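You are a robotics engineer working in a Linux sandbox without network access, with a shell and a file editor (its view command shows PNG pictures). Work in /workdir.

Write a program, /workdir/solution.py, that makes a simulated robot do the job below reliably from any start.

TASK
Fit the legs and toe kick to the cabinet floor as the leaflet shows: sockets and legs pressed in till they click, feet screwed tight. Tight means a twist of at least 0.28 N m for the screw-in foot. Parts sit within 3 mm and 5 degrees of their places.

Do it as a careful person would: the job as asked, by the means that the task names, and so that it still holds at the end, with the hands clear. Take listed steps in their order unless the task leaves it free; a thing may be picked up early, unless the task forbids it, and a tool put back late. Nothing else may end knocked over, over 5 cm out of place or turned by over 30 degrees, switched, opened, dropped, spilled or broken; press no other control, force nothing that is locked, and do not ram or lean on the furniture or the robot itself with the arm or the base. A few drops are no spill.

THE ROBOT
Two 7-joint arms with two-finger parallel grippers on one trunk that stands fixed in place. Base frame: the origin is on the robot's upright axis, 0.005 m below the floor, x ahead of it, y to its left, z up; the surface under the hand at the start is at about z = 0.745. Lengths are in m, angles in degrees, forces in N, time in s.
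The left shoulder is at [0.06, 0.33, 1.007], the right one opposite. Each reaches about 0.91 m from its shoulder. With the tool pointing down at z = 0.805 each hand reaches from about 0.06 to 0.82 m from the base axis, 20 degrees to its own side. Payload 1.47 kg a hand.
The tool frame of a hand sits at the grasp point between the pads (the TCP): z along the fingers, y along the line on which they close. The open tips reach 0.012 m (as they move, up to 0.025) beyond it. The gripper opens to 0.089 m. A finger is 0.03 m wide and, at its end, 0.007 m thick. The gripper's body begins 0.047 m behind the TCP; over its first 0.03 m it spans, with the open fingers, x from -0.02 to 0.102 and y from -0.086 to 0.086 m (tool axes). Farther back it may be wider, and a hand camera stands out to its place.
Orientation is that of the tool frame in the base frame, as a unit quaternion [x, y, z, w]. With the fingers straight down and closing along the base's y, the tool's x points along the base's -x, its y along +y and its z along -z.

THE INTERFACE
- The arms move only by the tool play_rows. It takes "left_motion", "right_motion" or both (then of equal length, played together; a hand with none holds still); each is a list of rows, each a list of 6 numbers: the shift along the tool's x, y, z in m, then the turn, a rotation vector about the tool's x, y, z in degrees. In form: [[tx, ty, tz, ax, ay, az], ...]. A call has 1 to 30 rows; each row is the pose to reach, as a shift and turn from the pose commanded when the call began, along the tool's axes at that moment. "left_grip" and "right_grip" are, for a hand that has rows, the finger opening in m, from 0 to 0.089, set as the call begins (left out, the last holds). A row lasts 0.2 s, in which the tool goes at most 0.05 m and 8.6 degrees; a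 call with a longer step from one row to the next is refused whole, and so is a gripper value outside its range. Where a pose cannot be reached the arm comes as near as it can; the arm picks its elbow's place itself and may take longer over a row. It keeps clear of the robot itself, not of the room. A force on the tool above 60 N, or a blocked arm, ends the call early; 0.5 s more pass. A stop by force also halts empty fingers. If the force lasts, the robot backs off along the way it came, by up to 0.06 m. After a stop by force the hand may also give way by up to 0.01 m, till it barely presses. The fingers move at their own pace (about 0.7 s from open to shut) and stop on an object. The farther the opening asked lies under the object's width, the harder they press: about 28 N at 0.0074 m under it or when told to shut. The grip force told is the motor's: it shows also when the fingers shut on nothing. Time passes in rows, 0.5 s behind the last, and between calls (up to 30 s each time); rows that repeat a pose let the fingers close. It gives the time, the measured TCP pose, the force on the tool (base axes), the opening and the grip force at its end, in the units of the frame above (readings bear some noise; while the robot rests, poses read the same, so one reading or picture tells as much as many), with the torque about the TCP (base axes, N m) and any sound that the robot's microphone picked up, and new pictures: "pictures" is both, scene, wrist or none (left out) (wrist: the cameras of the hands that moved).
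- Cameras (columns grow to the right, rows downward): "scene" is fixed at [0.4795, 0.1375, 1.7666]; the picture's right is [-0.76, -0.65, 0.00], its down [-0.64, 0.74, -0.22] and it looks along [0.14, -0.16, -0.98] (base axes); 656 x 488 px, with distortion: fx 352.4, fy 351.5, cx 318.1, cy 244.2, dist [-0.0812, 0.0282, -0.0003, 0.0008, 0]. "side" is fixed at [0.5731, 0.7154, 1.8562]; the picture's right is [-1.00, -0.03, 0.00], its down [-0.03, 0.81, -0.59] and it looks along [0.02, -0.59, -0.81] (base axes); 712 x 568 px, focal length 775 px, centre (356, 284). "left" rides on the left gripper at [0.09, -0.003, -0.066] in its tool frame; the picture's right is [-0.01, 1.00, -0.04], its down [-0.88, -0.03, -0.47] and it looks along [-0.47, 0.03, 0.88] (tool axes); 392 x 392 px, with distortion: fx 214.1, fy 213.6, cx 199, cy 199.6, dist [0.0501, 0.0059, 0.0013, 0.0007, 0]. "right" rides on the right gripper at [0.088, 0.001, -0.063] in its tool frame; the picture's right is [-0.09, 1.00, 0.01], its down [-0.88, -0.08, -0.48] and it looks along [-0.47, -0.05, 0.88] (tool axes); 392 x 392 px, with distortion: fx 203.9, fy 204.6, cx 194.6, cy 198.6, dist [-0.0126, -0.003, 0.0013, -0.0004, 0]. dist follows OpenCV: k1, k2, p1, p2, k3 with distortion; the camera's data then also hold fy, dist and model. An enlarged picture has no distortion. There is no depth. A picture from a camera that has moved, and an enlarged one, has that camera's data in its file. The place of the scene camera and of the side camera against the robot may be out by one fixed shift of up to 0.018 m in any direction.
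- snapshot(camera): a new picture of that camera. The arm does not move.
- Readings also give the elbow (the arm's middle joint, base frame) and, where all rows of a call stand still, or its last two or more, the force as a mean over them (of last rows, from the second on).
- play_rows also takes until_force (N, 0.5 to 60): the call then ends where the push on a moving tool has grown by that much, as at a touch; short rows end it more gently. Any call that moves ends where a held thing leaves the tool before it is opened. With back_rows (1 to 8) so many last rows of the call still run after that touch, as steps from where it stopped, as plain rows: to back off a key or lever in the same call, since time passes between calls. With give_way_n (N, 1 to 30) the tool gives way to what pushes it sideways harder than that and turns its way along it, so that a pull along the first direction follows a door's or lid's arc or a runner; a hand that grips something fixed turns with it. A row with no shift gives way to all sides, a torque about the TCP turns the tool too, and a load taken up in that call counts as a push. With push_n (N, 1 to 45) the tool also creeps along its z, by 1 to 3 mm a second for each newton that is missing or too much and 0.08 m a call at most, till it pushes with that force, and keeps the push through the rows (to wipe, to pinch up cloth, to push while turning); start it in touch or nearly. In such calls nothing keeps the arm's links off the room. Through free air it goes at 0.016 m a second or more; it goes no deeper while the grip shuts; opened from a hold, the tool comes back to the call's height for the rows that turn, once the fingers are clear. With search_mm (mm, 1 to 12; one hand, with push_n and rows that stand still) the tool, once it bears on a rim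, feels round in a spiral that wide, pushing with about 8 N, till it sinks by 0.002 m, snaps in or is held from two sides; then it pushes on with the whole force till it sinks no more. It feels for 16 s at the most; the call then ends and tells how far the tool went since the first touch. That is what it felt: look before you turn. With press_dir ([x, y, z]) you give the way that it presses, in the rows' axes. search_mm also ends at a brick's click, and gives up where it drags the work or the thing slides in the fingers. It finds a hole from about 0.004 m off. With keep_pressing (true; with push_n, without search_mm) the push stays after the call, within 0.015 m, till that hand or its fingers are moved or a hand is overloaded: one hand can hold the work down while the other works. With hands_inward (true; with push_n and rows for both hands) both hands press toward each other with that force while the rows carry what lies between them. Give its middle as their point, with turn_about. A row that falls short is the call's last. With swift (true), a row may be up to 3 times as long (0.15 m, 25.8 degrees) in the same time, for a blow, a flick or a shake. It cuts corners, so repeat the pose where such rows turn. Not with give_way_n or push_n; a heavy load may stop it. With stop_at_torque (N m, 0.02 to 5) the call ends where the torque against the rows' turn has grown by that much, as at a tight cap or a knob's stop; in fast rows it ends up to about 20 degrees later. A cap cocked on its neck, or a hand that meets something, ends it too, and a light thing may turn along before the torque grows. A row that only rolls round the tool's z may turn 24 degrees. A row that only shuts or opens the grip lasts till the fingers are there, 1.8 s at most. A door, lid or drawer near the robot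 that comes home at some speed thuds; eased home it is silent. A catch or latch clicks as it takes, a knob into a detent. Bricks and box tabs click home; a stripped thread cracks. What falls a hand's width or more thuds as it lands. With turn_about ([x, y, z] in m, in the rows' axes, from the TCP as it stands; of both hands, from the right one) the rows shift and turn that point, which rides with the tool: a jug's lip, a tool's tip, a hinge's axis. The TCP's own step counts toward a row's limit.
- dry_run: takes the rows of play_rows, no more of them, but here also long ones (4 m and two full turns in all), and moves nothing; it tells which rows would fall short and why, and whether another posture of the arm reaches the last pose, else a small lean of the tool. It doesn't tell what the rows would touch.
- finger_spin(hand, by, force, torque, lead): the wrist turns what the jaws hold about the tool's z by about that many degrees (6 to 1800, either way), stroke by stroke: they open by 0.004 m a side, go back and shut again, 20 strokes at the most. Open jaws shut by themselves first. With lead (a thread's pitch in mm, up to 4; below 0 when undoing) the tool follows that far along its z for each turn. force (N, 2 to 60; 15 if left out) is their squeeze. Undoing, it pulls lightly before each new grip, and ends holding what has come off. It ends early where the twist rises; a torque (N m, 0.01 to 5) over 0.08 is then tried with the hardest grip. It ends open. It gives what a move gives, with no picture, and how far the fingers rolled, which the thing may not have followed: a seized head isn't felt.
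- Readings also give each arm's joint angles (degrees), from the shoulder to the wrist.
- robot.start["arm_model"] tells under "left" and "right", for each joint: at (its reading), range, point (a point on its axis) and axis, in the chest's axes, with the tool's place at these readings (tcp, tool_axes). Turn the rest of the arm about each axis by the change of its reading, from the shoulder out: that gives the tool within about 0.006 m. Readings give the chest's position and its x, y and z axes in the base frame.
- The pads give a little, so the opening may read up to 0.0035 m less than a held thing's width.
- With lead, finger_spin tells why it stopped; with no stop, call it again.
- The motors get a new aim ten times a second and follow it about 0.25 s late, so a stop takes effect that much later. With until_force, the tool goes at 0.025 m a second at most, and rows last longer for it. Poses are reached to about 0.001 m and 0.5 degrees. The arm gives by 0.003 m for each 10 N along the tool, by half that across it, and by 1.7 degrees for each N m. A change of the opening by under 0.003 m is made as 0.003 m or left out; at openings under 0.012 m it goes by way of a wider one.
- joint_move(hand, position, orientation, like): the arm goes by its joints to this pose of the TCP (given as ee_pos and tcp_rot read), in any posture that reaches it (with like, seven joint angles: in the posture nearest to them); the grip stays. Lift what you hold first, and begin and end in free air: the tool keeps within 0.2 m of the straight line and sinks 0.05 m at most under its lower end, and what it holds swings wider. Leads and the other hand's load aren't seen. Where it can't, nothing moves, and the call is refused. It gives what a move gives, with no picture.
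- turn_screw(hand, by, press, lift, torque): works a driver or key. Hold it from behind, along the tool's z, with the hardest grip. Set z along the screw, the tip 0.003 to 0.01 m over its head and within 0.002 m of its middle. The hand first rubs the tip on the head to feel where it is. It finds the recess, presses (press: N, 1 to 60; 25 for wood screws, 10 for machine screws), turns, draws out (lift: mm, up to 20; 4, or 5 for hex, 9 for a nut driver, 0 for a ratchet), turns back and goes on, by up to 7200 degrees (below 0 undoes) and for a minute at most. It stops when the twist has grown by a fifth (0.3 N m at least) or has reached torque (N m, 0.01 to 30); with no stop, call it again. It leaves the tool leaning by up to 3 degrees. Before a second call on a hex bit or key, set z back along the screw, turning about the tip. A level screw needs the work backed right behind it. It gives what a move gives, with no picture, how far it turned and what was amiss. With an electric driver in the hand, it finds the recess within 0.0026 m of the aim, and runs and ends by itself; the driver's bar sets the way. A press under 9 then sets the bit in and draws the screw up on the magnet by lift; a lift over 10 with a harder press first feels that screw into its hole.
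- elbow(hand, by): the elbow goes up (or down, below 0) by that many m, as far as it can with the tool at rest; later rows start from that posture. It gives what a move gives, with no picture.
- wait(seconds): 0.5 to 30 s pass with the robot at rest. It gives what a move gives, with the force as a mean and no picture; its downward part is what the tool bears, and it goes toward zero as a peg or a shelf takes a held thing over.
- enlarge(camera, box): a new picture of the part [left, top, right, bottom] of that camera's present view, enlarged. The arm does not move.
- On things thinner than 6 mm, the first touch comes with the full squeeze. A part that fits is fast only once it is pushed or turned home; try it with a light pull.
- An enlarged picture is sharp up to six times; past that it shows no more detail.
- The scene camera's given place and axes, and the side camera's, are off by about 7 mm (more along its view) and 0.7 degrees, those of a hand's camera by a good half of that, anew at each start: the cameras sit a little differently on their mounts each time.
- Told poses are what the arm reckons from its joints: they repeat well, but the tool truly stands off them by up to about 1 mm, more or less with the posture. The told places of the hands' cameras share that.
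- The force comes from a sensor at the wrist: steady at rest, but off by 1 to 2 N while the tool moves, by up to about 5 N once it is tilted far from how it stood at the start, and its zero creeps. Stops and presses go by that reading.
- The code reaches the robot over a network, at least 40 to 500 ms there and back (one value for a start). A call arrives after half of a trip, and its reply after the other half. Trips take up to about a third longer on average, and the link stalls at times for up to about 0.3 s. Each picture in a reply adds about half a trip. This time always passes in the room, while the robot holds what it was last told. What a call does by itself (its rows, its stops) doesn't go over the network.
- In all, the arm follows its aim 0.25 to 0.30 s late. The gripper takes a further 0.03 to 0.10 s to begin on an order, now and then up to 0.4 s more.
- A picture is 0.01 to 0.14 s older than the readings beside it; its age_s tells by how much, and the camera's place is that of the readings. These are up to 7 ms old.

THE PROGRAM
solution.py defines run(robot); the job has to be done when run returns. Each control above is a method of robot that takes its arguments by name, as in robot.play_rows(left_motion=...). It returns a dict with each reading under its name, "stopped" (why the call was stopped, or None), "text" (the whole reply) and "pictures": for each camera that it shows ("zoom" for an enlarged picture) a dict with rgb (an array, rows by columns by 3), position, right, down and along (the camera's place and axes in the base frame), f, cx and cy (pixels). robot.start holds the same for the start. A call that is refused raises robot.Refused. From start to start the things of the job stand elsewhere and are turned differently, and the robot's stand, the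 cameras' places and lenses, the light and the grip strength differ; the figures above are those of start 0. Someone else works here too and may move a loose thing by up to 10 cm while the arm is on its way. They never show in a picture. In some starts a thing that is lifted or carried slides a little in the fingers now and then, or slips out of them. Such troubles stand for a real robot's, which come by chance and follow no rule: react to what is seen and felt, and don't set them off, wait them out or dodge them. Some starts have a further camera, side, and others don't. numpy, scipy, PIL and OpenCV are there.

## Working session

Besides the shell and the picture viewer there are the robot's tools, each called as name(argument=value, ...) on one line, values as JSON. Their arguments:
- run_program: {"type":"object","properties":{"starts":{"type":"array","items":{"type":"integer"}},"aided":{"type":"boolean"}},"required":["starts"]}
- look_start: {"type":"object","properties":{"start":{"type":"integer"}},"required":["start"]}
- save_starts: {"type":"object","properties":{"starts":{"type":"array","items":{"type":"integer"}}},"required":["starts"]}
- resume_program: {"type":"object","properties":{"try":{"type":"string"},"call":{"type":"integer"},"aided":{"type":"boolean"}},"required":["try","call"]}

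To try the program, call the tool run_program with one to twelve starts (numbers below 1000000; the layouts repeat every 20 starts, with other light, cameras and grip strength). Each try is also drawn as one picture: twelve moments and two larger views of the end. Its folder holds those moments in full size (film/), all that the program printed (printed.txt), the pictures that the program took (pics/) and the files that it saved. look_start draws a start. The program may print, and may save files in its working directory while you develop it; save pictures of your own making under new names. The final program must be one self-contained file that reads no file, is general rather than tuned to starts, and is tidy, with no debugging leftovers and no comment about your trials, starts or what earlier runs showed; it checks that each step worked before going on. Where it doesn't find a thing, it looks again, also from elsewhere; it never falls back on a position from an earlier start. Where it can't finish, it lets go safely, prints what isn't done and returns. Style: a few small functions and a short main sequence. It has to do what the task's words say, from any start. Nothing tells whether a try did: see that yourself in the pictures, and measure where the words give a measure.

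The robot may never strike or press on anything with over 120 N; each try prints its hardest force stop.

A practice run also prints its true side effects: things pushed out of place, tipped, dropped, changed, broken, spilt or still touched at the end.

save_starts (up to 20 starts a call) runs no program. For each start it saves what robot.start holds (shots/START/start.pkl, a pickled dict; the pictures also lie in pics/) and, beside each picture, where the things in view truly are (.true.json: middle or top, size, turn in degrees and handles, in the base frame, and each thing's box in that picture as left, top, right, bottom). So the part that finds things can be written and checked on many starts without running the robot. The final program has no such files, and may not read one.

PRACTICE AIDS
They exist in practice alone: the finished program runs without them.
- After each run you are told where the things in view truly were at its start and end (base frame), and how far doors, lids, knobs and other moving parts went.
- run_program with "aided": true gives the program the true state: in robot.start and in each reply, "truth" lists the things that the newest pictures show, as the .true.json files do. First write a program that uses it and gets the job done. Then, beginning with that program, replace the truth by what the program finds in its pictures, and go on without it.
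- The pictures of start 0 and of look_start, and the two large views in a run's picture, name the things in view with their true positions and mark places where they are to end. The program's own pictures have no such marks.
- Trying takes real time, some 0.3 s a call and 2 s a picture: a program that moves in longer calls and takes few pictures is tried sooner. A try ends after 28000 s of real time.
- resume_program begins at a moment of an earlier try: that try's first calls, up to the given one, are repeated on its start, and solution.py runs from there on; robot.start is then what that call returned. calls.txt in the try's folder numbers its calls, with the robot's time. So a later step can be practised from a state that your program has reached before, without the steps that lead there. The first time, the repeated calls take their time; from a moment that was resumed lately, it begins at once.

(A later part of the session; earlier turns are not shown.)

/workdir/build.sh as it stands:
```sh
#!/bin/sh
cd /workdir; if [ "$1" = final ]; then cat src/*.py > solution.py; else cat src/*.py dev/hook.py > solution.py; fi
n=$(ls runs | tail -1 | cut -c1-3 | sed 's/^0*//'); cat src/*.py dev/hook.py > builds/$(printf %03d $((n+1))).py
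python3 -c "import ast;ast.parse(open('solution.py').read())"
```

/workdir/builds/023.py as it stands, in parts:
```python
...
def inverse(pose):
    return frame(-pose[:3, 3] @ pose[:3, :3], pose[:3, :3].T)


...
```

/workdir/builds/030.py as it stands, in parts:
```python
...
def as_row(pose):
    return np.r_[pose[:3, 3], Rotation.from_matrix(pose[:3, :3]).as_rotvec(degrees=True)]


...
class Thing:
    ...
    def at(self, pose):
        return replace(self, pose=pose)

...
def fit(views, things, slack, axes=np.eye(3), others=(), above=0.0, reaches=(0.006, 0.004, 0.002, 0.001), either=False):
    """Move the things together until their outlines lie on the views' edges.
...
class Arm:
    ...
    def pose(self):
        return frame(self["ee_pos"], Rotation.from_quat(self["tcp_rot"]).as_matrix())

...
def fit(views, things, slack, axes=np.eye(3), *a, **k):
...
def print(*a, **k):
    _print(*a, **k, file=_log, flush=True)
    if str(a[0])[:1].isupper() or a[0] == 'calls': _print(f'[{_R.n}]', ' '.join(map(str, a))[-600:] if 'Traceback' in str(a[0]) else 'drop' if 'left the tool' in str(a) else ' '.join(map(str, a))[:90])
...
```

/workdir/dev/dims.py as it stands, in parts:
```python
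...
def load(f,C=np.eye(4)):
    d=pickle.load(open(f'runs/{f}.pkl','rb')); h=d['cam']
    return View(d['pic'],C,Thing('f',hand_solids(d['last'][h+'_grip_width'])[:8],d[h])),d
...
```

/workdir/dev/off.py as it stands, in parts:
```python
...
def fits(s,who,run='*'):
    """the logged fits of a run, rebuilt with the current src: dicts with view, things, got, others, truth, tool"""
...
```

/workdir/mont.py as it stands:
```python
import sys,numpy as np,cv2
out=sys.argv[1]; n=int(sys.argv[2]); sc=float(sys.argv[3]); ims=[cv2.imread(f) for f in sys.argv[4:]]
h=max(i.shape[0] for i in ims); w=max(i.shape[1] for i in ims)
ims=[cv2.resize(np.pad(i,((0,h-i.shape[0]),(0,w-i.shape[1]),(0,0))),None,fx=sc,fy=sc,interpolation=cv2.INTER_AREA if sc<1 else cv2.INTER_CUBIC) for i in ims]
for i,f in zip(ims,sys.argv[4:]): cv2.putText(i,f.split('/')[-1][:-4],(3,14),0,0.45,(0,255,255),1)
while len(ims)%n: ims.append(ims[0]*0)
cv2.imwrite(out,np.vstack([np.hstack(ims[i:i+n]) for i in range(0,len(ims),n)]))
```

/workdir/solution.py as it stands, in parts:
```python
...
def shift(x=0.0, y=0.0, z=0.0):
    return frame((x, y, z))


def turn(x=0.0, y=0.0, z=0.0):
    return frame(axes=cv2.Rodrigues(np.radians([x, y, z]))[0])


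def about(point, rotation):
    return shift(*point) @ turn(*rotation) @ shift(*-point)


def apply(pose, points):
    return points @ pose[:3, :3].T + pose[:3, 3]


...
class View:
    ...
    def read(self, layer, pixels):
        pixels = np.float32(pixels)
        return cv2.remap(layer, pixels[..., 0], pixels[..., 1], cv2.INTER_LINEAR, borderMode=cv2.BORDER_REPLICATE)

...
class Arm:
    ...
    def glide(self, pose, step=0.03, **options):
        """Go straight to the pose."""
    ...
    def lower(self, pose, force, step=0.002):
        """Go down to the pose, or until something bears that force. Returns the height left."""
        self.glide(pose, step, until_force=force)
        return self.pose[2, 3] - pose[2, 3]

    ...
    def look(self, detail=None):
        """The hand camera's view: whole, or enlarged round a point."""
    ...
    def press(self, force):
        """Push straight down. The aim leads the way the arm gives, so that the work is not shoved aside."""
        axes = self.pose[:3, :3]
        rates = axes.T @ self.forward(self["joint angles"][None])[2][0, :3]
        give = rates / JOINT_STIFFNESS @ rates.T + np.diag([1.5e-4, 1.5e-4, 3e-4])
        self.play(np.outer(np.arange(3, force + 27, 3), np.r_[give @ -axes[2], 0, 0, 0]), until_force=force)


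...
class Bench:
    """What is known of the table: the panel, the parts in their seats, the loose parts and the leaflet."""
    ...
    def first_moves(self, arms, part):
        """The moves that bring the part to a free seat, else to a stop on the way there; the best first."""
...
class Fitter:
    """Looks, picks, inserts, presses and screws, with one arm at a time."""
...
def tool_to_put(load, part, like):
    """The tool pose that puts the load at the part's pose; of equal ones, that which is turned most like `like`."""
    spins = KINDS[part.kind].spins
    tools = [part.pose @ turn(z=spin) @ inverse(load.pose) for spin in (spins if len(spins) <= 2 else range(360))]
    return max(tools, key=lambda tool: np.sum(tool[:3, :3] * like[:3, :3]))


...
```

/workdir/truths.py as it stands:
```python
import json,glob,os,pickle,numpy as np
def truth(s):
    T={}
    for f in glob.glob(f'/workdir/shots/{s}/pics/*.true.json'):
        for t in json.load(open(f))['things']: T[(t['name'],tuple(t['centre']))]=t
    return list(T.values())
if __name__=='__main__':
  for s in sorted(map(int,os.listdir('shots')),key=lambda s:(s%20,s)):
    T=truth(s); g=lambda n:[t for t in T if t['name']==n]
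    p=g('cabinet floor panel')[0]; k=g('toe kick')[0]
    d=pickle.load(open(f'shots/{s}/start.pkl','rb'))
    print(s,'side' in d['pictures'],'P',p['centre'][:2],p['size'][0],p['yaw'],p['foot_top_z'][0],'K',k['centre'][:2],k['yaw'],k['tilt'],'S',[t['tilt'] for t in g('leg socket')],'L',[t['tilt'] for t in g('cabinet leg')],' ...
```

View /workdir/runs/030_start128/film.png

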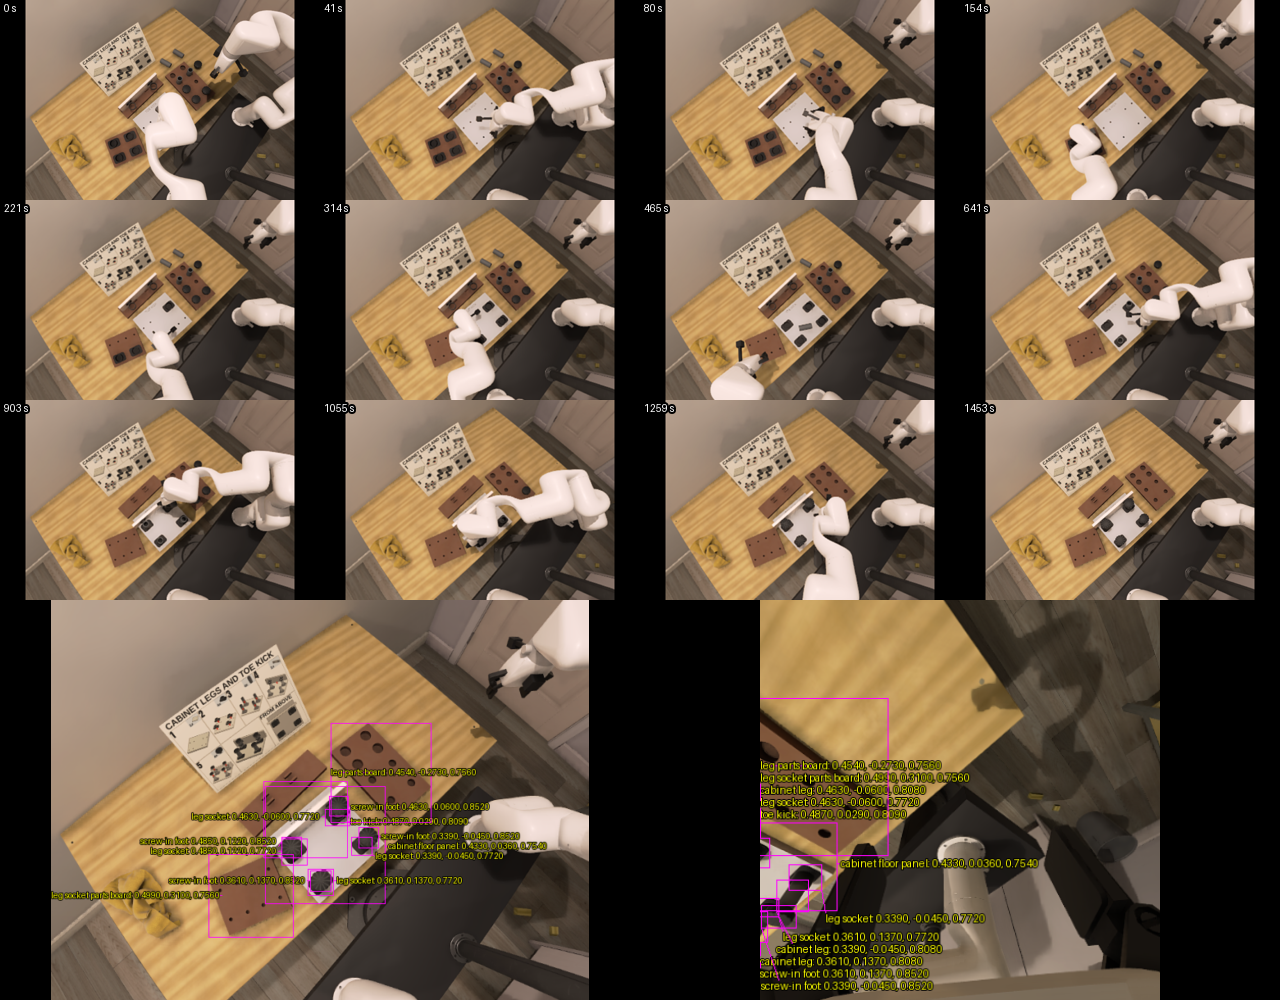

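```bash
cd /workdir && ls runs/030_start128/pics/*.png | sed 's#.*/##' | tr '\n' ' ' | cut -c1-2200; echo; grep -E "snapshot" runs/030_start128/calls.txt | awk '$2>780 && $2<1000' | tr '\n' ';'
```

```text
000_left.png 000_right.png 000_scene.png 000_side.png 013_right.png 016_right.png 018_right.png 020_right.png 023_right.png 025_right.png 027_right.png 031_right.png 035_right.png 038_right.png 044_left.png 047_left.png 049_left.png 052_left.png 054_left.png 056_left.png 060_left.png 064_left.png 066_left.png 072_zoom.png 078_zoom.png 085_zoom.png 087_zoom.png 092_left.png 099_left.png 104_left.png 110_left.png 116_left.png 129_left.png 136_left.png 141_left.png 154_left.png 163_left.png 168_left.png 182_left.png 189_left.png 193_left.png 209_right.png 227_left.png 235_right.png 237_right.png 240_right.png 242_right.png 244_right.png 249_left.png 251_left.png 254_left.png 256_left.png 258_left.png 266_zoom.png 273_zoom.png 278_zoom.png 283_left.png 291_left.png 295_left.png 304_left.png 315_right.png 329_right.png 333_right.png 343_right.png 351_right.png 358_right.png 362_right.png 372_right.png 381_right.png 383_right.png 385_right.png 388_right.png 390_right.png 395_left.png 397_left.png 399_left.png 401_left.png 403_left.png 409_zoom.png 412_right.png 418_right.png 422_right.png 432_right.png 439_right.png 445_right.png 449_right.png 460_right.png 467_right.png 471_right.png 512_right.png 519_right.png 524_right.png 563_right.png 570_right.png 574_right.png 586_right.png 588_right.png 590_right.png 592_right.png 594_right.png 599_left.png 601_left.png 603_left.png 605_left.png 607_left.png 612_left.png 620_left.png 624_left.png 665_left.png 672_left.png 690_right.png 692_right.png 694_right.png 696_right.png 698_right.png 703_left.png 705_left.png 707_left.png 709_left.png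 711_left.png 716_left.png 723_left.png 727_left.png 

393 786.8 s snapshot;399 795.9 s snapshot;403 803.9 s snapshot;413 828.7 s snapshot;420 840.5 s snapshot;424 849.4 s snapshot;463 931.0 s snapshot;470 942.5 s snapshot;474 951.5 s snapshot;
```

```bash
cd /workdir && cat dev/off.py | head -40; cat > dev/kickpose.py <<'EOF'
import sys; sys.path[:0]=['dev']
from off import *
for s in map(int,sys.argv[1:]):
    F=[x for x in fits(s,['track_panel']) if any(t.kind=='toe kick' for t in x['things'])][::2]
    out=[]
    for x in F[:8]:
        T=[t.at(x['got'].pose@inverse(x['things'][0].pose)@t.pose) for t in x['things']]
        k=[t for t in T if t.kind=='toe kick'][0]
        g,sh=fit([x['view']],[k],[.0005,.0005,.003,.5,2,.3],k.pose[:3,:3],others=[t for t in T if t.kind in('foot','leg')],reaches=(.005,.003,.002,.001))
        out.append(np.r_[as_row(inverse(k.pose)@g.pose)*[1e3,1e3,1e3,1,1,1],sh])
    print(s); print(np.round(out,1))
EOF
python3 dev/kickpose.py 93 111 2>&1 | tail -24
```

```text
import sys,glob; sys.path[:0]=['dev','.']
from rec import *
from truths import truth
open('/tmp/sol.py','w').write(_s:=''.join(open(f).read() for f in sorted(glob.glob('src/*.py')))); exec(compile(_s,'/tmp/sol.py','exec'))
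np.set_printoptions(precision=4,suppress=True,linewidth=170)
ST=[34,21,23,22,26,29,31,33,36,20]
def shots(s,C={}):
    out=[]; last={}
    for i,(n,k,r) in enumerate(records(s)):
        if not isinstance(r,dict): continue
        if n in('snapshot','enlarge'):
            h=k['camera']; T=frame(last[h+'_ee_pos'],Rotation.from_quat(last[h+'_tcp_rot']).as_matrix())
            v=View(r['pictures'][h if n=='snapshot' else 'zoom'],C.get(h,np.eye(4)),Thing('f',hand(T,last[h+'_grip_width']).solids[:10],T)); v.side=h; v.n=i; v.tool=T; out.append(v)
        else: last.update(r)
    return out
def draw(v,things,others=(),k=2,box=None):
    im=cv2.resize(np.clip(255*(v.rgb[...,::-1]/255)**0.6,0,255).astype(np.uint8),None,fx=k,fy=k)
    for t in things:
        p,o,w=outline(v,t if isinstance(t,list) else [t],v.blinds(others))
        for u in v.project(p): cv2.circle(im,tuple(np.int32((u+.5)*k*8-4)),5,(0,255,0),-1,cv2.LINE_AA,3)
    return im
def crop(v,things,others=(),r=0.07,size=260,at=None):
    first=things[0][0] if isinstance(things[0],list) else things[0]; m=first.middle if at is None else at
    c=v.project(m); R=r*v.focal[0]/((m-v.eye)@v.pose[:3,2]); k=size/2/R
    im=cv2.warpAffine(np.clip(255*(v.rgb[...,::-1]/255)**0.6,0,255).astype(np.uint8),np.array([[k,0,size/2-k*c[0]],[0,k,size/2-k*c[1]]]),(size,size))
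    for t in things:
        p,o,w=outline(v,t if isinstance(t,list) else [t],v.blinds(others))
        for u in v.project(p): cv2.circle(im,tuple(np.int32(((u-c)*k+size/2)*8)),5,(0,255,0),-1,cv2.LINE_AA,3)
    return im
def calibrated(s,n=(9,17)):
    V=shots(s); g=find_panel(V[0],0.76); P,sc,C=calibrate([V[:n[0]],V[n[0]:n[1]]],*g)
    return shots(s,dict(zip([V[0].side,V[n[0]].side],C))),model('panel',sc,P),sc
if __name__=='__main__':
    for s in ST:
        V,p,sc=calibrated(s); t=[t for t in truth(s) if 'panel' in t['name']][0]; print(s,round((p.middle[2]-t['centre'][2])*1e3,1),round(sc*266.6-t['size'][0]*1e3,1),end=' | ')

def fits(s,who,run='*'):
    """the logged fits of a run, rebuilt with the current src: dicts with view, things, got, others, truth, tool"""
    d=sorted(glob.glob(f'/workdir/runs/{run}_start{s}/fits.pkl'))[-1]; f=open(d,'rb'); R=records(s,d.split('/')[-2][:3])
    while True:
93
[[-0.1  0.1  0.8 -0.1  0.3  0.1  0.3]
 [ 0.4  0.2  0.8 -0.1 -0.3  0.2  0.4]
 [ 1.5  0.5  1.2  0.3 -1.   0.2  0.7]
 [ 1.5  0.1  1.5 -0.  -1.1  0.2  0.7]
 [ 0.   0.   0.   0.   0.   0.   0. ]
 [ 0.   0.   0.   0.   0.  -0.   0. ]
 [ 0.   0.   0.   0.   0.  -0.   0. ]
 [ 1.  -0.2  0.1  0.9 -0.4  0.7  0.6]]
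111
[[-0.6  0.  -0.2  0.1  0.3 -0.4  0.3]
 [-0.4 -0.2  0.4  0.1  0.1 -0.2  0.3]
 [-0.1  0.  -0.8  0.2 -0.2 -0.1  0.7]
 [-0.2 -0.1 -0.5  0.1 -0.1 -0.1  0.7]
 [ 0.  -0.   0.   0.   0.  -0.   0. ]
 [ 3.4 -0.4 -5.3  0.1 -3.1  0.4  0.5]
 [-0.5  0.1 -0.1  0.1  0.6 -0.1  0.5]
 [-0.5  0.1 -0.1  0.1  0.6 -0.1  0.5]]
```

```bash
cd /workdir && rm -f v/a.png; P=runs/030_start128/pics; python3 mont.py v/a.png 3 1.3 $P/439_right.png $P/445_right.png $P/449_right.png $P/467_right.png $P/471_right.png $P/519_right.png
```

```text
(no output)
```

View /workdir/v/a.png

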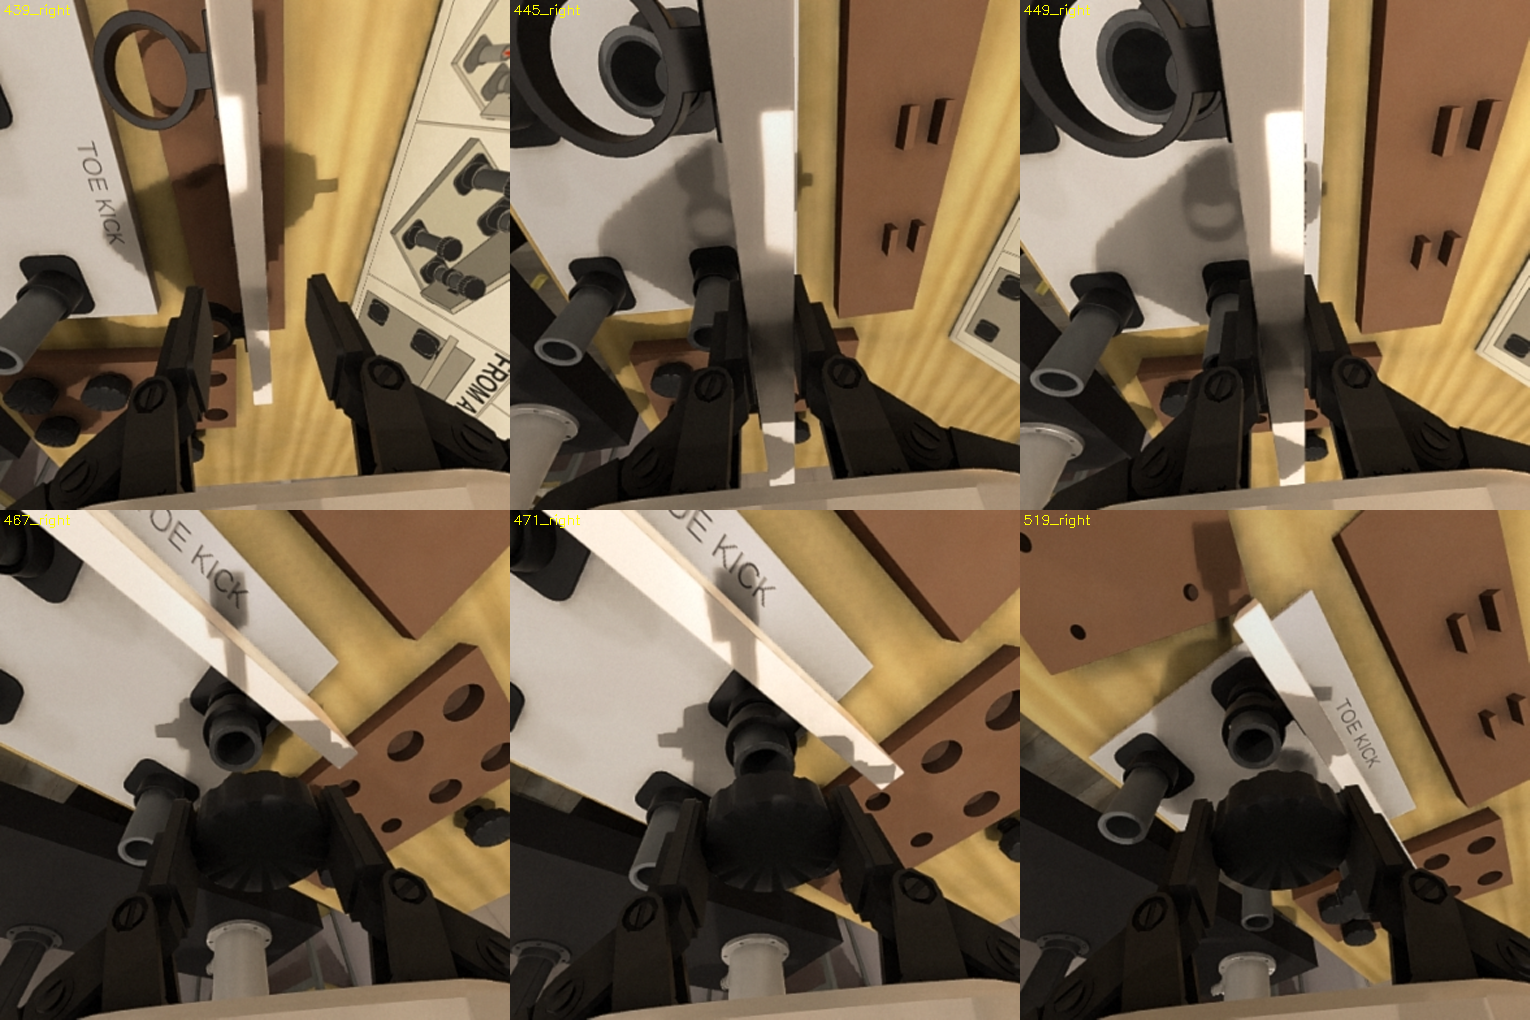

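```bash
cd /workdir; cat dev/hook.py
```

```text
# ======== dev hook
import pickle as _pk, time as _time, traceback as _tb
np.set_printoptions(precision=4, suppress=True, linewidth=170)
class _Rec:
    def __init__(s, robot):
        s._r = robot; s.Refused = robot.Refused; s.start = robot.start; s._f = open('rec.pkl', 'wb'); s.n = 0; s.t = 0; s.truth = robot.start.get('truth'); s._put('start', {}, robot.start)
    def _put(s, name, k, r):
        if isinstance(r, dict):
            s.t = r.get('time_s', s.t); s.truth = r.get('truth') or s.truth
            r = {**r, 'pictures': {c: {**p, 'rgb': cv2.imencode('.png', p['rgb'])[1]} for c, p in (r.get('pictures') or {}).items()}}
        _pk.dump((name, k, r), s._f); s._f.flush()
    def __getattr__(s, name):
        def f(**k):
            s.n += 1
            try: r = getattr(s._r, name)(**k)
            except s.Refused as e:
                s._put(name, k, str(e)); print('REFUSED', s.n, name, e); raise
            s._put(name, k, r)
            if 'out of reach' in r['text']: print('OUT OF REACH', s.n)
            if r.get('heard'): print('   heard', s.n, r['heard'])
            return r
        return f
def _wrap(cls, name, after):
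    f = getattr(cls, name)
    def g(*a, **k):
        r = f(*a, **k); after(r, *a); return r
    setattr(cls, name, g)
_wrap(Fitter, 'survey', lambda r, s: print(f'[{_R.n}] survey s={s.bench.scale:.4f}', s.bench.panel.middle, *sorted(f'{p.kind[0]}{p.tilt:.0f}({p.middle[0]*1e3:.0f},{p.middle[1]*1e3:.0f},{(p.bottom-s.bench.table)*1e3:.0f})' for p in s.bench.loose)))
_wrap(Bench, 'next_move', lambda r, *a: print(f'[{_R.n} t={_R.t:.0f}]', r[1].arm.side, r[1].part.kind, r[1].part.middle[:2], '->', r[3], 'tilts', *[round(angle(o.tool[:3, 2], -UP)) for o in r[1:3]], round(r[0])))
_fit = fit; _fits = open('fits.pkl', 'wb'); _F = []
_wrap(Fitter, '__init__', lambda r, s, *a: _F.append(s))
def fit(views, things, slack, axes=np.eye(3), *a, **k):
    import sys
    r = _fit(views, things, slack, axes, *a, **k); who = sys._getframe(1).f_code.co_name
    if who[0] == '<': who = sys._getframe(2).f_code.co_name
    if who in ('pick', 'track_load', 'track_panel', 'find_open_end'):
        d = np.r_[(r[0].middle - things[0].middle) @ axes * 1e3, as_row(r[0].pose @ inverse(things[0].pose))[3:] @ axes]
        print(f'   {_R.n} {who} {r[1]:.2f}', *[f'{x:.1f}' for x in d])
        P = lambda t: (t.kind, t.pose); _pk.dump(dict(n=_R.n, who=who, things=[P(t) for t in things], got=P(r[0]), others=[P(t) for t in (a[0] if a else k.get('others', ()))], scale=_F[0].bench.scale, corr={x.side: x.correction for x in _F[0].arms}, fitted=[P(t) for t in [_F[0].bench.panel] + _F[0].bench.fitted]), _fits); _fits.flush()
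        if hasattr(type(_R), 'replay'): _R.fits.append((_R.n, who, views, things, r[0], a[0] if a else k.get('others', ())))
    return r
_be = bore_evidence
def bore_evidence(v, l):
    e = _be(v, l); print(f'   bore {e:.2f}'); return e
_wrap(Arm, 'lower', lambda r, s, *a: print(f'   {_R.n} lower', __import__('sys')._getframe(2).f_code.co_name, f'{r * 1e3:.1f}'))
_play = Arm.play
def _p(s, rows, grip=None, **o):
    r = _play(s, rows, grip, **o)
    if o.get('keep_pressing') or 'stop_at_torque' in o: print('   stroke' if 'stop_at_torque' in o else '   tighten', s['moment'][2], o.get('push_n'), round(s.pose[2, 3] * 1e3, 1))
    return r
Arm.play = _p
_log = open('log.txt', 'w'); _print = print
def print(*a, **k):
    _print(*a, **k, file=_log, flush=True)
    if str(a[0])[:1].isupper() or a[0] == 'calls': _print(f'[{_R.n}]', ' '.join(map(str, a))[-600:] if 'Traceback' in str(a[0]) else 'drop' if 'left the tool' in str(a) else ' '.join(map(str, a))[:90])
def attempt(*steps):
    try:
        for step in steps: step()
    except (Setback, _R.Refused) as trouble: print("Setback:", trouble)
    except Exception: print(_tb.format_exc())
_run = run
def run(robot):
    global _R
    _R = robot if hasattr(type(robot), 'replay') else _Rec(robot); t = _time.time()
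    try: _run(_R)
    except Exception: print(_tb.format_exc())
    print('calls', _R.n, 'sim', _R.t, 'real', round(_time.time() - t), 'cpu', round(_time.process_time()))
ROUNDS = 7
```

```bash
cd /workdir && cat > dev/ring.py <<'EOF'

# ======== experiment: what holds a ring up, and what frees it
_unf = Bench.unfinished
Bench.unfinished = lambda s: [p for p in _unf(s) if p[1] < 2 and p[0] != 'foot']
Bench.missing = lambda s, kind: (1 if kind == 'toe kick' else 4) - sum(k == kind for k, _ in s.seated) > sum(p.kind == kind for p in s.loose)
def _nm(s, arms, kind):
    return min((m[0] for p in s.loose if p.kind == kind and (m := s.first_moves(arms, p))), key=lambda m: m.cost)
Bench.next_move = _nm
_rel = Fitter.release
def _release(s, arm):
    if arm.load.kind != 'toe kick': return _rel(s, arm)
    home = s.bench.home('toe kick', 0); goal = tool_to_put(arm.load, home, arm.pose); A = home.pose[:3, :3]
    def say(tag, look=False):
        t = ''
        if look:
            arm.look(); K = [x for x in _R.truth if x['name'] == 'toe kick'][0]; P = [x for x in _R.truth if 'panel' in x['name']][0]
            t = f"true {(K['centre'][2] - P['centre'][2] - .0505 * s.bench.scale) * 1e3:.1f} t{K['tilt']} panel {np.array(P['centre'][:2]) * 1e3}"
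        gap = (arm.pose[2, 3] - goal[2, 3]) * 1e3
        print('x', _R.n, tag, f'gap {gap:.1f}', 'F', (arm['ft_force'] @ A).round(1), 'M', (arm['moment'] @ A).round(2), t)
        return gap
    base = min(say('first', True), 0.5)
    ring = apply(home.pose, np.array([0, 0, .052]))
    for x, y, rx, ry, rz in [(0,0,0,0,0),(1.5,0,0,0,0),(-1.5,0,0,0,0),(0,1.5,0,0,0),(0,-1.5,0,0,0),(0,1.5,1.5,0,0),(0,-1.5,-1.5,0,0),(0,1.5,-1.5,0,0),(0,-1.5,1.5,0,0),(0,0,0,0,1),(0,0,0,0,-1),
                             (2,0,0,1,0),(-2,0,0,-1,0),(2,0,0,-1,0),(-2,0,0,1,0),(2,2,0,0,0),(-2,-2,0,0,0),(2,-2,0,0,0),(-2,2,0,0,0),(0,0,0,0,0)]:
        g = shift(*A @ [x * 1e-3, y * 1e-3, 0]) @ about(ring, A @ [rx, ry, rz]) @ goal
        arm.glide(shift(z=0.014) @ arm.pose); arm.glide(shift(z=0.014) @ g); say(f'{x, y, rx, ry, rz} up')
        arm.lower(g, 11); say('   low')
        arm.press(12); gap = say('   p12', True)
        if gap > base + 1.2:
            arm.press(30); gap = say('   p30', True)
        if gap > base + 1.2:
            for a in range(0, 360, 90):
                arm.glide(shift(*0.002 * turn(z=a)[:2, 0]) @ g); say(f'   wig{a}')
            arm.glide(g); arm.press(12); say('   after', True)
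    _rel(s, arm); say('released', True)
Fitter.release = _release
ROUNDS = 3
EOF
./build.sh && cat dev/ring.py >> solution.py && python3 -c "import ast;ast.parse(open('solution.py').read())"
```

```text
(no output)
```

run_program(starts=[93,128,111,120], aided=true)

```text
start 93: the program ran to its end; ended at 565 s after 319 calls; force stops 0; side effects: none; picture: runs/031_start93/film.png
truly, at the start (base frame, m): cabinet floor panel middle [0.418, 0.091, 0.756], turned -93.0 degrees; toe kick middle [0.632, 0.116, 0.815], turned -102.0 degrees; leg socket middle [0.542, 0.446, 0.778], turned 93.0 degrees; leg socket middle [0.548, 0.335, 0.778], turned 93.0 degrees; leg socket middle [0.351, 0.459, 0.766], turned -28.0 degrees; leg socket middle [0.452, 0.329, 0.778], turned 93.0 degrees; cabinet leg middle [0.521, -0.122, 0.792], turned 116.0 degrees; cabinet leg middle [0.516, -0.218, 0.792], turned -4.0 degrees; cabinet leg middle [0.647, -0.204, 0.764], turned 101.0 degrees; cabinet leg middle [0.674, -0.131, 0.764], turned -69.0 degrees; screw-in foot middle [0.352, -0.113, 0.773], turned -179.0 degrees; screw-in foot middle [0.347, -0.21, 0.773], turned 111.0 degrees; screw-in foot middle [0.446, -0.118, 0.773], turned 120.0 degrees; screw-in foot middle [0.465, -0.333, 0.767], turned 126.0 degrees; leg parts board middle [0.455, -0.167, 0.758], turned -93.0 degrees; leg socket parts board middle [0.497, 0.388, 0.758], turned -87.0 degrees
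truly, at the end (base frame, m): cabinet floor panel middle [0.414, 0.092, 0.756], turned -93.0 degrees; toe kick middle [0.469, 0.088, 0.811], turned -93.0 degrees; leg socket middle [0.542, 0.446, 0.778], turned 93.0 degrees; leg socket middle [0.462, 0.184, 0.774], turned 86.0 degrees; leg socket middle [0.351, 0.459, 0.766], turned -28.0 degrees; leg socket middle [0.451, -0.005, 0.774], turned 87.0 degrees; cabinet leg middle [0.451, -0.005, 0.812], turned 129.0 degrees; cabinet leg middle [0.462, 0.184, 0.812], turned 33.0 degrees; cabinet leg middle [0.647, -0.204, 0.764], turned 101.0 degrees; cabinet leg middle [0.674, -0.131, 0.764], turned -69.0 degrees; screw-in foot middle [0.352, -0.114, 0.773], turned -179.0 degrees; screw-in foot middle [0.347, -0.21, 0.773], turned 111.0 degrees; screw-in foot middle [0.446, -0.119, 0.773], turned 120.0 degrees; screw-in foot middle [0.465, -0.333, 0.767], turned 126.0 degrees; leg socket parts board middle [0.497, 0.388, 0.758], turned -87.0 degrees
[319] All parts are fitted.
[319] calls 319 sim 565.3 real 755 cpu 78

start 128: the program ran to its end; ended at 583 s after 315 calls; force stops 0; side effects: none; picture: runs/031_start128/film.png
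truly, at the start (base frame, m): cabinet floor panel middle [0.436, 0.032, 0.754], turned -97.0 degrees; toe kick middle [0.634, 0.004, 0.811], turned -93.0 degrees; leg socket middle [0.563, 0.34, 0.776], turned 66.0 degrees; leg socket middle [0.519, 0.241, 0.776], turned 66.0 degrees; leg socket middle [0.478, 0.378, 0.776], turned 66.0 degrees; leg socket middle [0.434, 0.28, 0.776], turned 66.0 degrees; cabinet leg middle [0.523, -0.236, 0.789], turned 24.0 degrees; cabinet leg middle [0.509, -0.329, 0.789], turned -6.0 degrees; cabinet leg middle [0.687, -0.29, 0.762], turned -172.0 degrees; cabinet leg middle [0.668, -0.41, 0.762], turned 6.0 degrees; screw-in foot middle [0.36, -0.211, 0.771], turned -49.0 degrees; screw-in foot middle [0.346, -0.304, 0.771], turned -34.0 degrees; screw-in foot middle [0.451, -0.225, 0.771], turned 81.0 degrees; screw-in foot middle [0.506, -0.425, 0.764], turned 157.0 degrees; leg parts board middle [0.454, -0.273, 0.756], turned -99.0 degrees; toe kick parts board middle [0.65, 0.004, 0.763], turned -93.0 degrees
truly, at the end (base frame, m): cabinet floor panel middle [0.432, 0.034, 0.754], turned -97.0 degrees; toe kick middle [0.485, 0.027, 0.809], turned -97.0 degrees; leg socket middle [0.462, -0.062, 0.772], turned -97.0 degrees; leg socket middle [0.484, 0.12, 0.772], turned -97.0 degrees; leg socket middle [0.478, 0.378, 0.776], turned 66.0 degrees; leg socket middle [0.434, 0.28, 0.776], turned 66.0 degrees; cabinet leg middle [0.462, -0.062, 0.808], turned 53.0 degrees; cabinet leg middle [0.484, 0.12, 0.808], turned 43.0 degrees; cabinet leg middle [0.687, -0.29, 0.762], turned -172.0 degrees; cabinet leg middle [0.668, -0.41, 0.762], turned 6.0 degrees; screw-in foot middle [0.36, -0.211, 0.771], turned -49.0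 degrees; screw-in foot middle [0.346, -0.304, 0.771], turned -34.0 degrees; screw-in foot middle [0.451, -0.225, 0.771], turned 81.0 degrees; screw-in foot middle [0.506, -0.425, 0.764], turned 157.0 degrees; leg socket parts board middle [0.499, 0.31, 0.756], turned -114.0 degrees; leg parts board middle [0.454, -0.273, 0.756], turned -99.0 degrees
[315] All parts are fitted.
[315] calls 315 sim 583.1 real 782 cpu 82

start 111: the program ran to its end; ended at 479 s after 300 calls; force stops 0; side effects: none; picture: runs/031_start111/film.png
truly, at the start (base frame, m): cabinet floor panel middle [0.445, 0.014, 0.749], turned -99.0 degrees; toe kick middle [0.657, 0.052, 0.802], turned -103.0 degrees; leg socket middle [0.537, 0.338, 0.769], turned 80.0 degrees; leg socket middle [0.519, 0.238, 0.769], turned 80.0 degrees; leg socket middle [0.372, 0.381, 0.757], turned 119.0 degrees; leg socket middle [0.433, 0.253, 0.769], turned 80.0 degrees; cabinet leg middle [0.533, -0.204, 0.782], turned 97.0 degrees; cabinet leg middle [0.519, -0.29, 0.782], turned -116.0 degrees; cabinet leg middle [0.712, -0.241, 0.756], turned -11.0 degrees; cabinet leg middle [0.683, -0.364, 0.756], turned -101.0 degrees; screw-in foot middle [0.381, -0.178, 0.764], turned 23.0 degrees; screw-in foot middle [0.367, -0.265, 0.764], turned 28.0 degrees; screw-in foot middle [0.466, -0.192, 0.764], turned 9.0 degrees; screw-in foot middle [0.517, -0.397, 0.758], turned 61.0 degrees; leg parts board middle [0.468, -0.237, 0.751], turned -100.0 degrees; leg socket parts board middle [0.485, 0.296, 0.751], turned -100.0 degrees
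truly, at the end (base frame, m): cabinet floor panel middle [0.443, 0.015, 0.749], turned -100.0 degrees; toe kick middle [0.493, 0.007, 0.798], turned -100.0 degrees; leg socket middle [0.537, 0.338, 0.769], turned 80.0 degrees; leg socket middle [0.467, -0.076, 0.765], turned 80.0 degrees; leg socket middle [0.372, 0.381, 0.757], turned 119.0 degrees; leg socket middle [0.496, 0.093, 0.765], turned 80.0 degrees; cabinet leg middle [0.467, -0.076, 0.799], turned 110.0 degrees; cabinet leg middle [0.496, 0.093, 0.799], turned -79.0 degrees; cabinet leg middle [0.712, -0.241, 0.756], turned -11.0 degrees; cabinet leg middle [0.683, -0.364, 0.756], turned -101.0 degrees; screw-in foot middle [0.381, -0.178, 0.764], turned 23.0 degrees; screw-in foot middle [0.367, -0.265, 0.764], turned 28.0 degrees; screw-in foot middle [0.466, -0.192, 0.764], turned 9.0 degrees; screw-in foot middle [0.517, -0.397, 0.758], turned 61.0 degrees; leg socket parts board middle [0.485, 0.296, 0.751], turned -100.0 degrees
[300] All parts are fitted.
[300] calls 300 sim 479.1 real 642 cpu 76

start 120: the program ran to its end; ended at 468 s after 298 calls; force stops 0; side effects: none; picture: runs/031_start120/film.png
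truly, at the start (base frame, m): cabinet floor panel middle [0.521, -0.009, 0.754], turned 180.0 degrees; toe kick middle [0.723, -0.021, 0.81], turned -98.0 degrees; leg socket middle [0.565, 0.294, 0.775], turned 86.0 degrees; leg socket middle [0.557, 0.187, 0.775], turned 86.0 degrees; leg socket middle [0.473, 0.3, 0.775], turned 86.0 degrees; leg socket middle [0.465, 0.194, 0.775], turned 86.0 degrees; cabinet leg middle [0.581, -0.273, 0.789], turned -148.0 degrees; cabinet leg middle [0.572, -0.364, 0.789], turned 157.0 degrees; cabinet leg middle [0.7, -0.273, 0.785], turned -85.0 degrees; cabinet leg middle [0.79, -0.346, 0.762], turned -152.0 degrees; screw-in foot middle [0.421, -0.256, 0.77], turned -57.0 degrees; screw-in foot middle [0.411, -0.347, 0.77], turned 114.0 degrees; screw-in foot middle [0.51, -0.265, 0.77], turned 157.0 degrees; screw-in foot middle [0.509, -0.443, 0.764], turned 48.0 degrees; leg parts board middle [0.515, -0.312, 0.756], turned -96.0 degrees; leg socket parts board middle [0.515, 0.244, 0.756], turned -94.0 degrees
truly, at the end (base frame, m): cabinet floor panel middle [0.518, -0.01, 0.754], turned -180.0 degrees; toe kick middle [0.518, -0.063, 0.806], turned 180.0 degrees; leg socket middle [0.565, 0.294, 0.775], turned 86.0 degrees; leg socket middle [0.609, -0.05, 0.771], turned 0.0 degrees; leg socket middle [0.473, 0.3, 0.775], turned 86.0 degrees; leg socket middle [0.428, -0.051, 0.771], turned 1.0 degrees; cabinet leg middle [0.609, -0.05, 0.807], turned -117.0 degrees; cabinet leg middle [0.428, -0.051, 0.807], turned -162.0 degrees; cabinet leg middle [0.7, -0.273, 0.785], turned -85.0 degrees; cabinet leg middle [0.79, -0.346, 0.762], turned -152.0 degrees; screw-in foot middle [0.421, -0.256, 0.77], turned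 -57.0 degrees; screw-in foot middle [0.411, -0.347, 0.77], turned 114.0 degrees; screw-in foot middle [0.51, -0.265, 0.77], turned 157.0 degrees; screw-in foot middle [0.509, -0.443, 0.764], turned 48.0 degrees; leg parts board middle [0.515, -0.312, 0.756], turned -96.0 degrees
[298] All parts are fitted.
[298] calls 298 sim 468.0 real 632 cpu 94
```

```bash
cd /workdir && grep "^x" runs/031_start128/log.txt | sed 's/  */ /g; s/ panel.*//' | cut -c3-110; for s in 93 111 120; do echo $s; grep "^x" runs/031_start$s/log.txt | grep true | sed -E 's/.* ([a-z0-9]+) gap ([-0-9.]+).*true ([-0-9.]+) (t[0-9]+).*/\1:\2\/\3\4/' | tr '\n' ' '; echo; done
```

```text
191 first gap 2.5 F [ 1.2 -0.5 0.1] M [-0.04 0.06 -0.03] true 2.5 t1
193 (0, 0, 0, 0, 0) up gap 14.7 F [ 0.4 0. -3.4] M [-0.02 0.06 0. ] 
194 low gap 2.3 F [ 1.8 -1.1 2.9] M [-0.12 0.07 0.17] 
196 p12 gap 2.2 F [ 1.4 -0.1 -1.3] M [-0.05 0.25 0.06] true 2.5 t1
198 p30 gap -15.0 F [-3.5 5.3 20.2] M [0.06 0.13 0.04] true 2.5 t1
201 (1.5, 0, 0, 0, 0) up gap 14.2 F [ 2.1 -2. -3.7] M [-0.05 0.02 0.15] 
202 low gap -0.2 F [ 0.5 -1.1 -3.3] M [-0.08 0.05 0.13] 
204 p12 gap -18.2 F [-2.1 1.4 4.8] M [-0.13 -0.01 -0.08] true 0.5 t1
207 (-1.5, 0, 0, 0, 0) up gap 13.7 F [ 2.9 -0.2 -3.8] M [-0.04 -0.02 0.14] 
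208 low gap 0.2 F [ 1.1 -0.5 -3.7] M [-0.05 -0.02 0.1 ] 
210 p12 gap -16.3 F [-0.7 2.9 6.9] M [-0.11 0.11 0.02] true 2.5 t1
213 (0, 1.5, 0, 0, 0) up gap 14.1 F [ 1.2 -2.5 -3.6] M [-0.08 0.03 0.03] 
214 low gap 0.1 F [-0.3 -1. -3.1] M [-0.04 0.04 0.08] 
216 p12 gap -18.1 F [-1.8 1.3 4.7] M [-0.07 0.01 -0.15] true 0.5 t0
219 (0, -1.5, 0, 0, 0) up gap 13.5 F [ 3.3 -0.5 -3.3] M [-0.06 -0.01 0.07] 
220 low gap -0.4 F [ 3.4 0.2 -3. ] M [-0.05 0.02 0.13] 
222 p12 gap -16.0 F [-0.7 2.7 7.2] M [-0.07 -0.04 -0.02] true 2.5 t1
225 (0, 1.5, 1.5, 0, 0) up gap 14.9 F [ 1.1 -2.4 -4.1] M [-0.04 -0.02 0.24] 
226 low gap 2.1 F [ 0.5 -1.5 -3.1] M [-0.08 0.03 0.17] 
228 p12 gap -16.0 F [-2.8 2.4 5.2] M [-0.09 -0.02 -0.1 ] true 1.5 t2
231 (0, -1.5, -1.5, 0, 0) up gap 12.1 F [ 2.7 -0.2 -3.7] M [-0.04 -0.08 0.14] 
232 low gap -1.7 F [ 2.9 0.3 -3.9] M [ 0.02 -0.06 0.08] 
234 p12 gap -15.8 F [ 0.3 1.2 -2.5] M [-0.01 0.1 0.02] true 3.5 t1
236 (0, 1.5, -1.5, 0, 0) up gap 12.9 F [ 0.7 -2.2 -3.6] M [-0.07 0.04 -0.02] 
237 low gap -1.1 F [ 0.3 -3.3 -2.8] M [-0.01 0.04 0.02] 
239 p12 gap -16.4 F [-1.2 0.9 -3.2] M [-0.02 0.1 -0.05] true 2.5 t2
241 (0, -1.5, 1.5, 0, 0) up gap 14.3 F [ 1.9 2.2 -3.9] M [ 0.01 -0.03 -0.1 ] 
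242 low gap 1.4 F [ 1.6 2.4 -2.9] M [ 0. 0.07 -0.04] 
244 p12 gap -15.9 F [-0.1 1.9 7. ] M [-0.08 -0.03 -0.09] true 1.5 t2
247 (0, 0, 0, 0, 1) up gap 14.4 F [ 1.9 -2.4 -3.7] M [-0.08 0.01 0.07] 
248 low gap 0.5 F [ 0.9 -2.2 -2.5] M [-0.17 0.04 0.02] 
250 p12 gap -15.8 F [-0.7 0.3 -2.6] M [-0.01 0.2 0.03] true 2.5 t1
252 (0, 0, 0, 0, -1) up gap 14.1 F [ 1.3 -1.7 -3.6] M [-0.1 -0.06 0.25] 
253 low gap 0.1 F [ 2. -2. -2.7] M [-0.11 0.04 0.27] 
255 p12 gap -17.8 F [-0.1 2.7 6.5] M [-0.03 -0.08 0.2 ] true 0.5 t0
258 (2, 0, 0, 1, 0) up gap 13.5 F [ 1.6 -2.2 -3.9] M [-0.05 0.05 -0.05] 
259 low gap 0.6 F [ 0.5 -0.9 -3.1] M [-0.07 0.01 -0.09] 
261 p12 gap -17.7 F [-1. 2.1 4.3] M [-0.04 -0.15 -0.23] true 0.5 t0
264 (-2, 0, 0, -1, 0) up gap 13.1 F [ 3.5 -1.2 -3.1] M [-0.05 0.03 0.2 ] 
265 low gap 0.6 F [ 2.9 -1.1 -3.2] M [0.01 0.02 0.2 ] 
267 p12 gap -15.7 F [-0.2 2.5 7.3] M [-0.1 0.17 0.09] true 2.5 t1
270 (2, 0, 0, -1, 0) up gap 14.6 F [ 0.1 -2.7 -3.4] M [-0.07 0.04 0. ] 
271 low gap 1.3 F [-1.4 -2.8 -2.8] M [-0.07 0. -0.03] 
273 p12 gap -17.5 F [-2.6 1.7 5.2] M [-0.06 -0.13 -0.21] true 0.5 t1
276 (-2, 0, 0, 1, 0) up gap 14.1 F [ 3.1 -0.2 -3.8] M [-0.04 -0.02 0.16] 
277 low gap -0.2 F [ 3.1 -0.3 -2.9] M [-0.06 0.04 0.16] 
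279 p12 gap -15.6 F [-1.1 3. -2.9] M [-0.04 0.02 0.01] true 2.5 t1
281 (2, 2, 0, 0, 0) up gap 14.6 F [-0.5 -2.9 -3.5] M [-0.07 0.06 -0.06] 
282 low gap 0.7 F [-0.4 -2.8 -2.8] M [-0.13 0.07 -0.03] 
284 p12 gap -17.5 F [-2.6 1.1 5.4] M [-0.07 0.21 -0.2 ] true 0.5 t0
287 (-2, -2, 0, 0, 0) up gap 14.2 F [ 3.7 0.7 -4.2] M [-0.02 -0. 0.21] 
288 low gap 1.0 F [ 2.5 1.7 -2.7] M [-0.08 -0.03 0.18] 
290 p12 gap -15.5 F [-0.4 3.6 6.7] M [-0.08 0.08 0.03] true 2.5 t1
293 (2, -2, 0, 0, 0) up gap 14.4 F [-0.6 -2.9 -3.5] M [-0.1 0.04 -0.03] 
294 low gap 0.4 F [-1.1 -2.6 -2.8] M [-0.09 0.09 -0.04] 
296 p12 gap -17.4 F [-2.6 1.3 4.5] M [-0.11 -0.07 -0.22] true 0.5 t0
299 (-2, 2, 0, 0, 0) up gap 13.3 F [ 3.3 -1.7 -3.3] M [-0.08 -0.01 0.2 ] 
300 low gap 1.2 F [ 2.6 -1.2 -2.8] M [-0.08 0.04 0.23] 
302 p12 gap -15.3 F [-2.5 2.5 7.3] M [-0.08 0.07 0.01] true 2.5 t1
305 (0, 0, 0, 0, 0) up gap 13.7 F [ 2. -0.7 -3.6] M [-0.06 -0.02 0.14] 
306 low gap 0.2 F [ 0.4 -0.7 -3. ] M [-0.01 0.04 0.08] 
308 p12 gap -15.3 F [-0.6 1. -2.6] M [-0.04 0.05 0.01] true 2.5 t1
310 released gap -15.5 F [0.3 0. 0. ] M [-0.01 0.04 0.01] true 2.5 t1
93
first:-0.5/0.7t0 p12:-0.4/0.7t0 p12:-0.4/0.7t0 p12:-0.6/0.7t0 p12:-0.6/0.7t0 p12:-0.5/0.7t0 p12:-0.5/-0.3t1 p12:-0.6/1.7t1 p12:-0.5/1.7t2 p12:-0.5/-0.3t1 p12:-0.7/0.7t0 p12:-0.7/0.7t0 p12:-0.4/0.7t0 p12:-0.9/0.7t0 p12:1.2/2.7t1 p30:1.1/2.7t1 after:-1.0/0.7t0 p12:-1.1/0.7t0 p12:0.6/2.7t1 p12:-1.1/0.7t0 p12:1.0/2.7t1 p30:0.9/2.7t1 after:-1.5/0.7t0 p12:-1.3/0.7t0 p12:-1.4/0.7t0 released:-1.3/0.7t0 
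111
first:-0.5/-0.2t0 p12:-0.2/-0.2t0 p12:-0.3/-0.2t0 p12:-0.1/0.8t0 p12:-0.4/-0.2t0 p12:-0.1/0.8t0 p12:-0.5/-0.2t2 p12:-0.3/0.8t1 p12:-0.3/0.8t2 p12:-0.5/-0.2t1 p12:-0.4/-0.2t0 p12:-0.6/-0.2t0 p12:-0.3/0.8t0 p12:-1.0/0.8t0 p12:-0.7/-0.2t0 p12:-1.2/-0.2t0 p12:-1.4/-0.2t0 p12:-0.5/0.8t0 p12:-1.2/-0.2t0 p12:-0.8/0.8t0 p12:-1.1/-0.2t0 released:-1.0/-0.2t0 
120
first:0.2/0.3t0 p12:0.5/1.3t0 p12:0.7/1.3t0 p12:0.6/1.3t0 p12:0.3/1.3t0 p12:0.3/0.3t0 p12:0.1/0.3t2 p12:0.5/2.3t1 p12:0.2/1.3t1 p12:-0.3/0.3t2 p12:0.1/0.3t1 p12:-0.1/0.3t0 p12:-0.3/0.3t0 p12:-0.1/0.3t0 p12:-0.4/0.3t0 p12:-0.7/0.3t0 p12:-0.5/0.3t0 p12:-0.7/0.3t0 p12:-0.7/0.3t0 p12:-0.7/0.3t0 p12:-0.8/0.3t0 released:-1.6/0.3t0 
```

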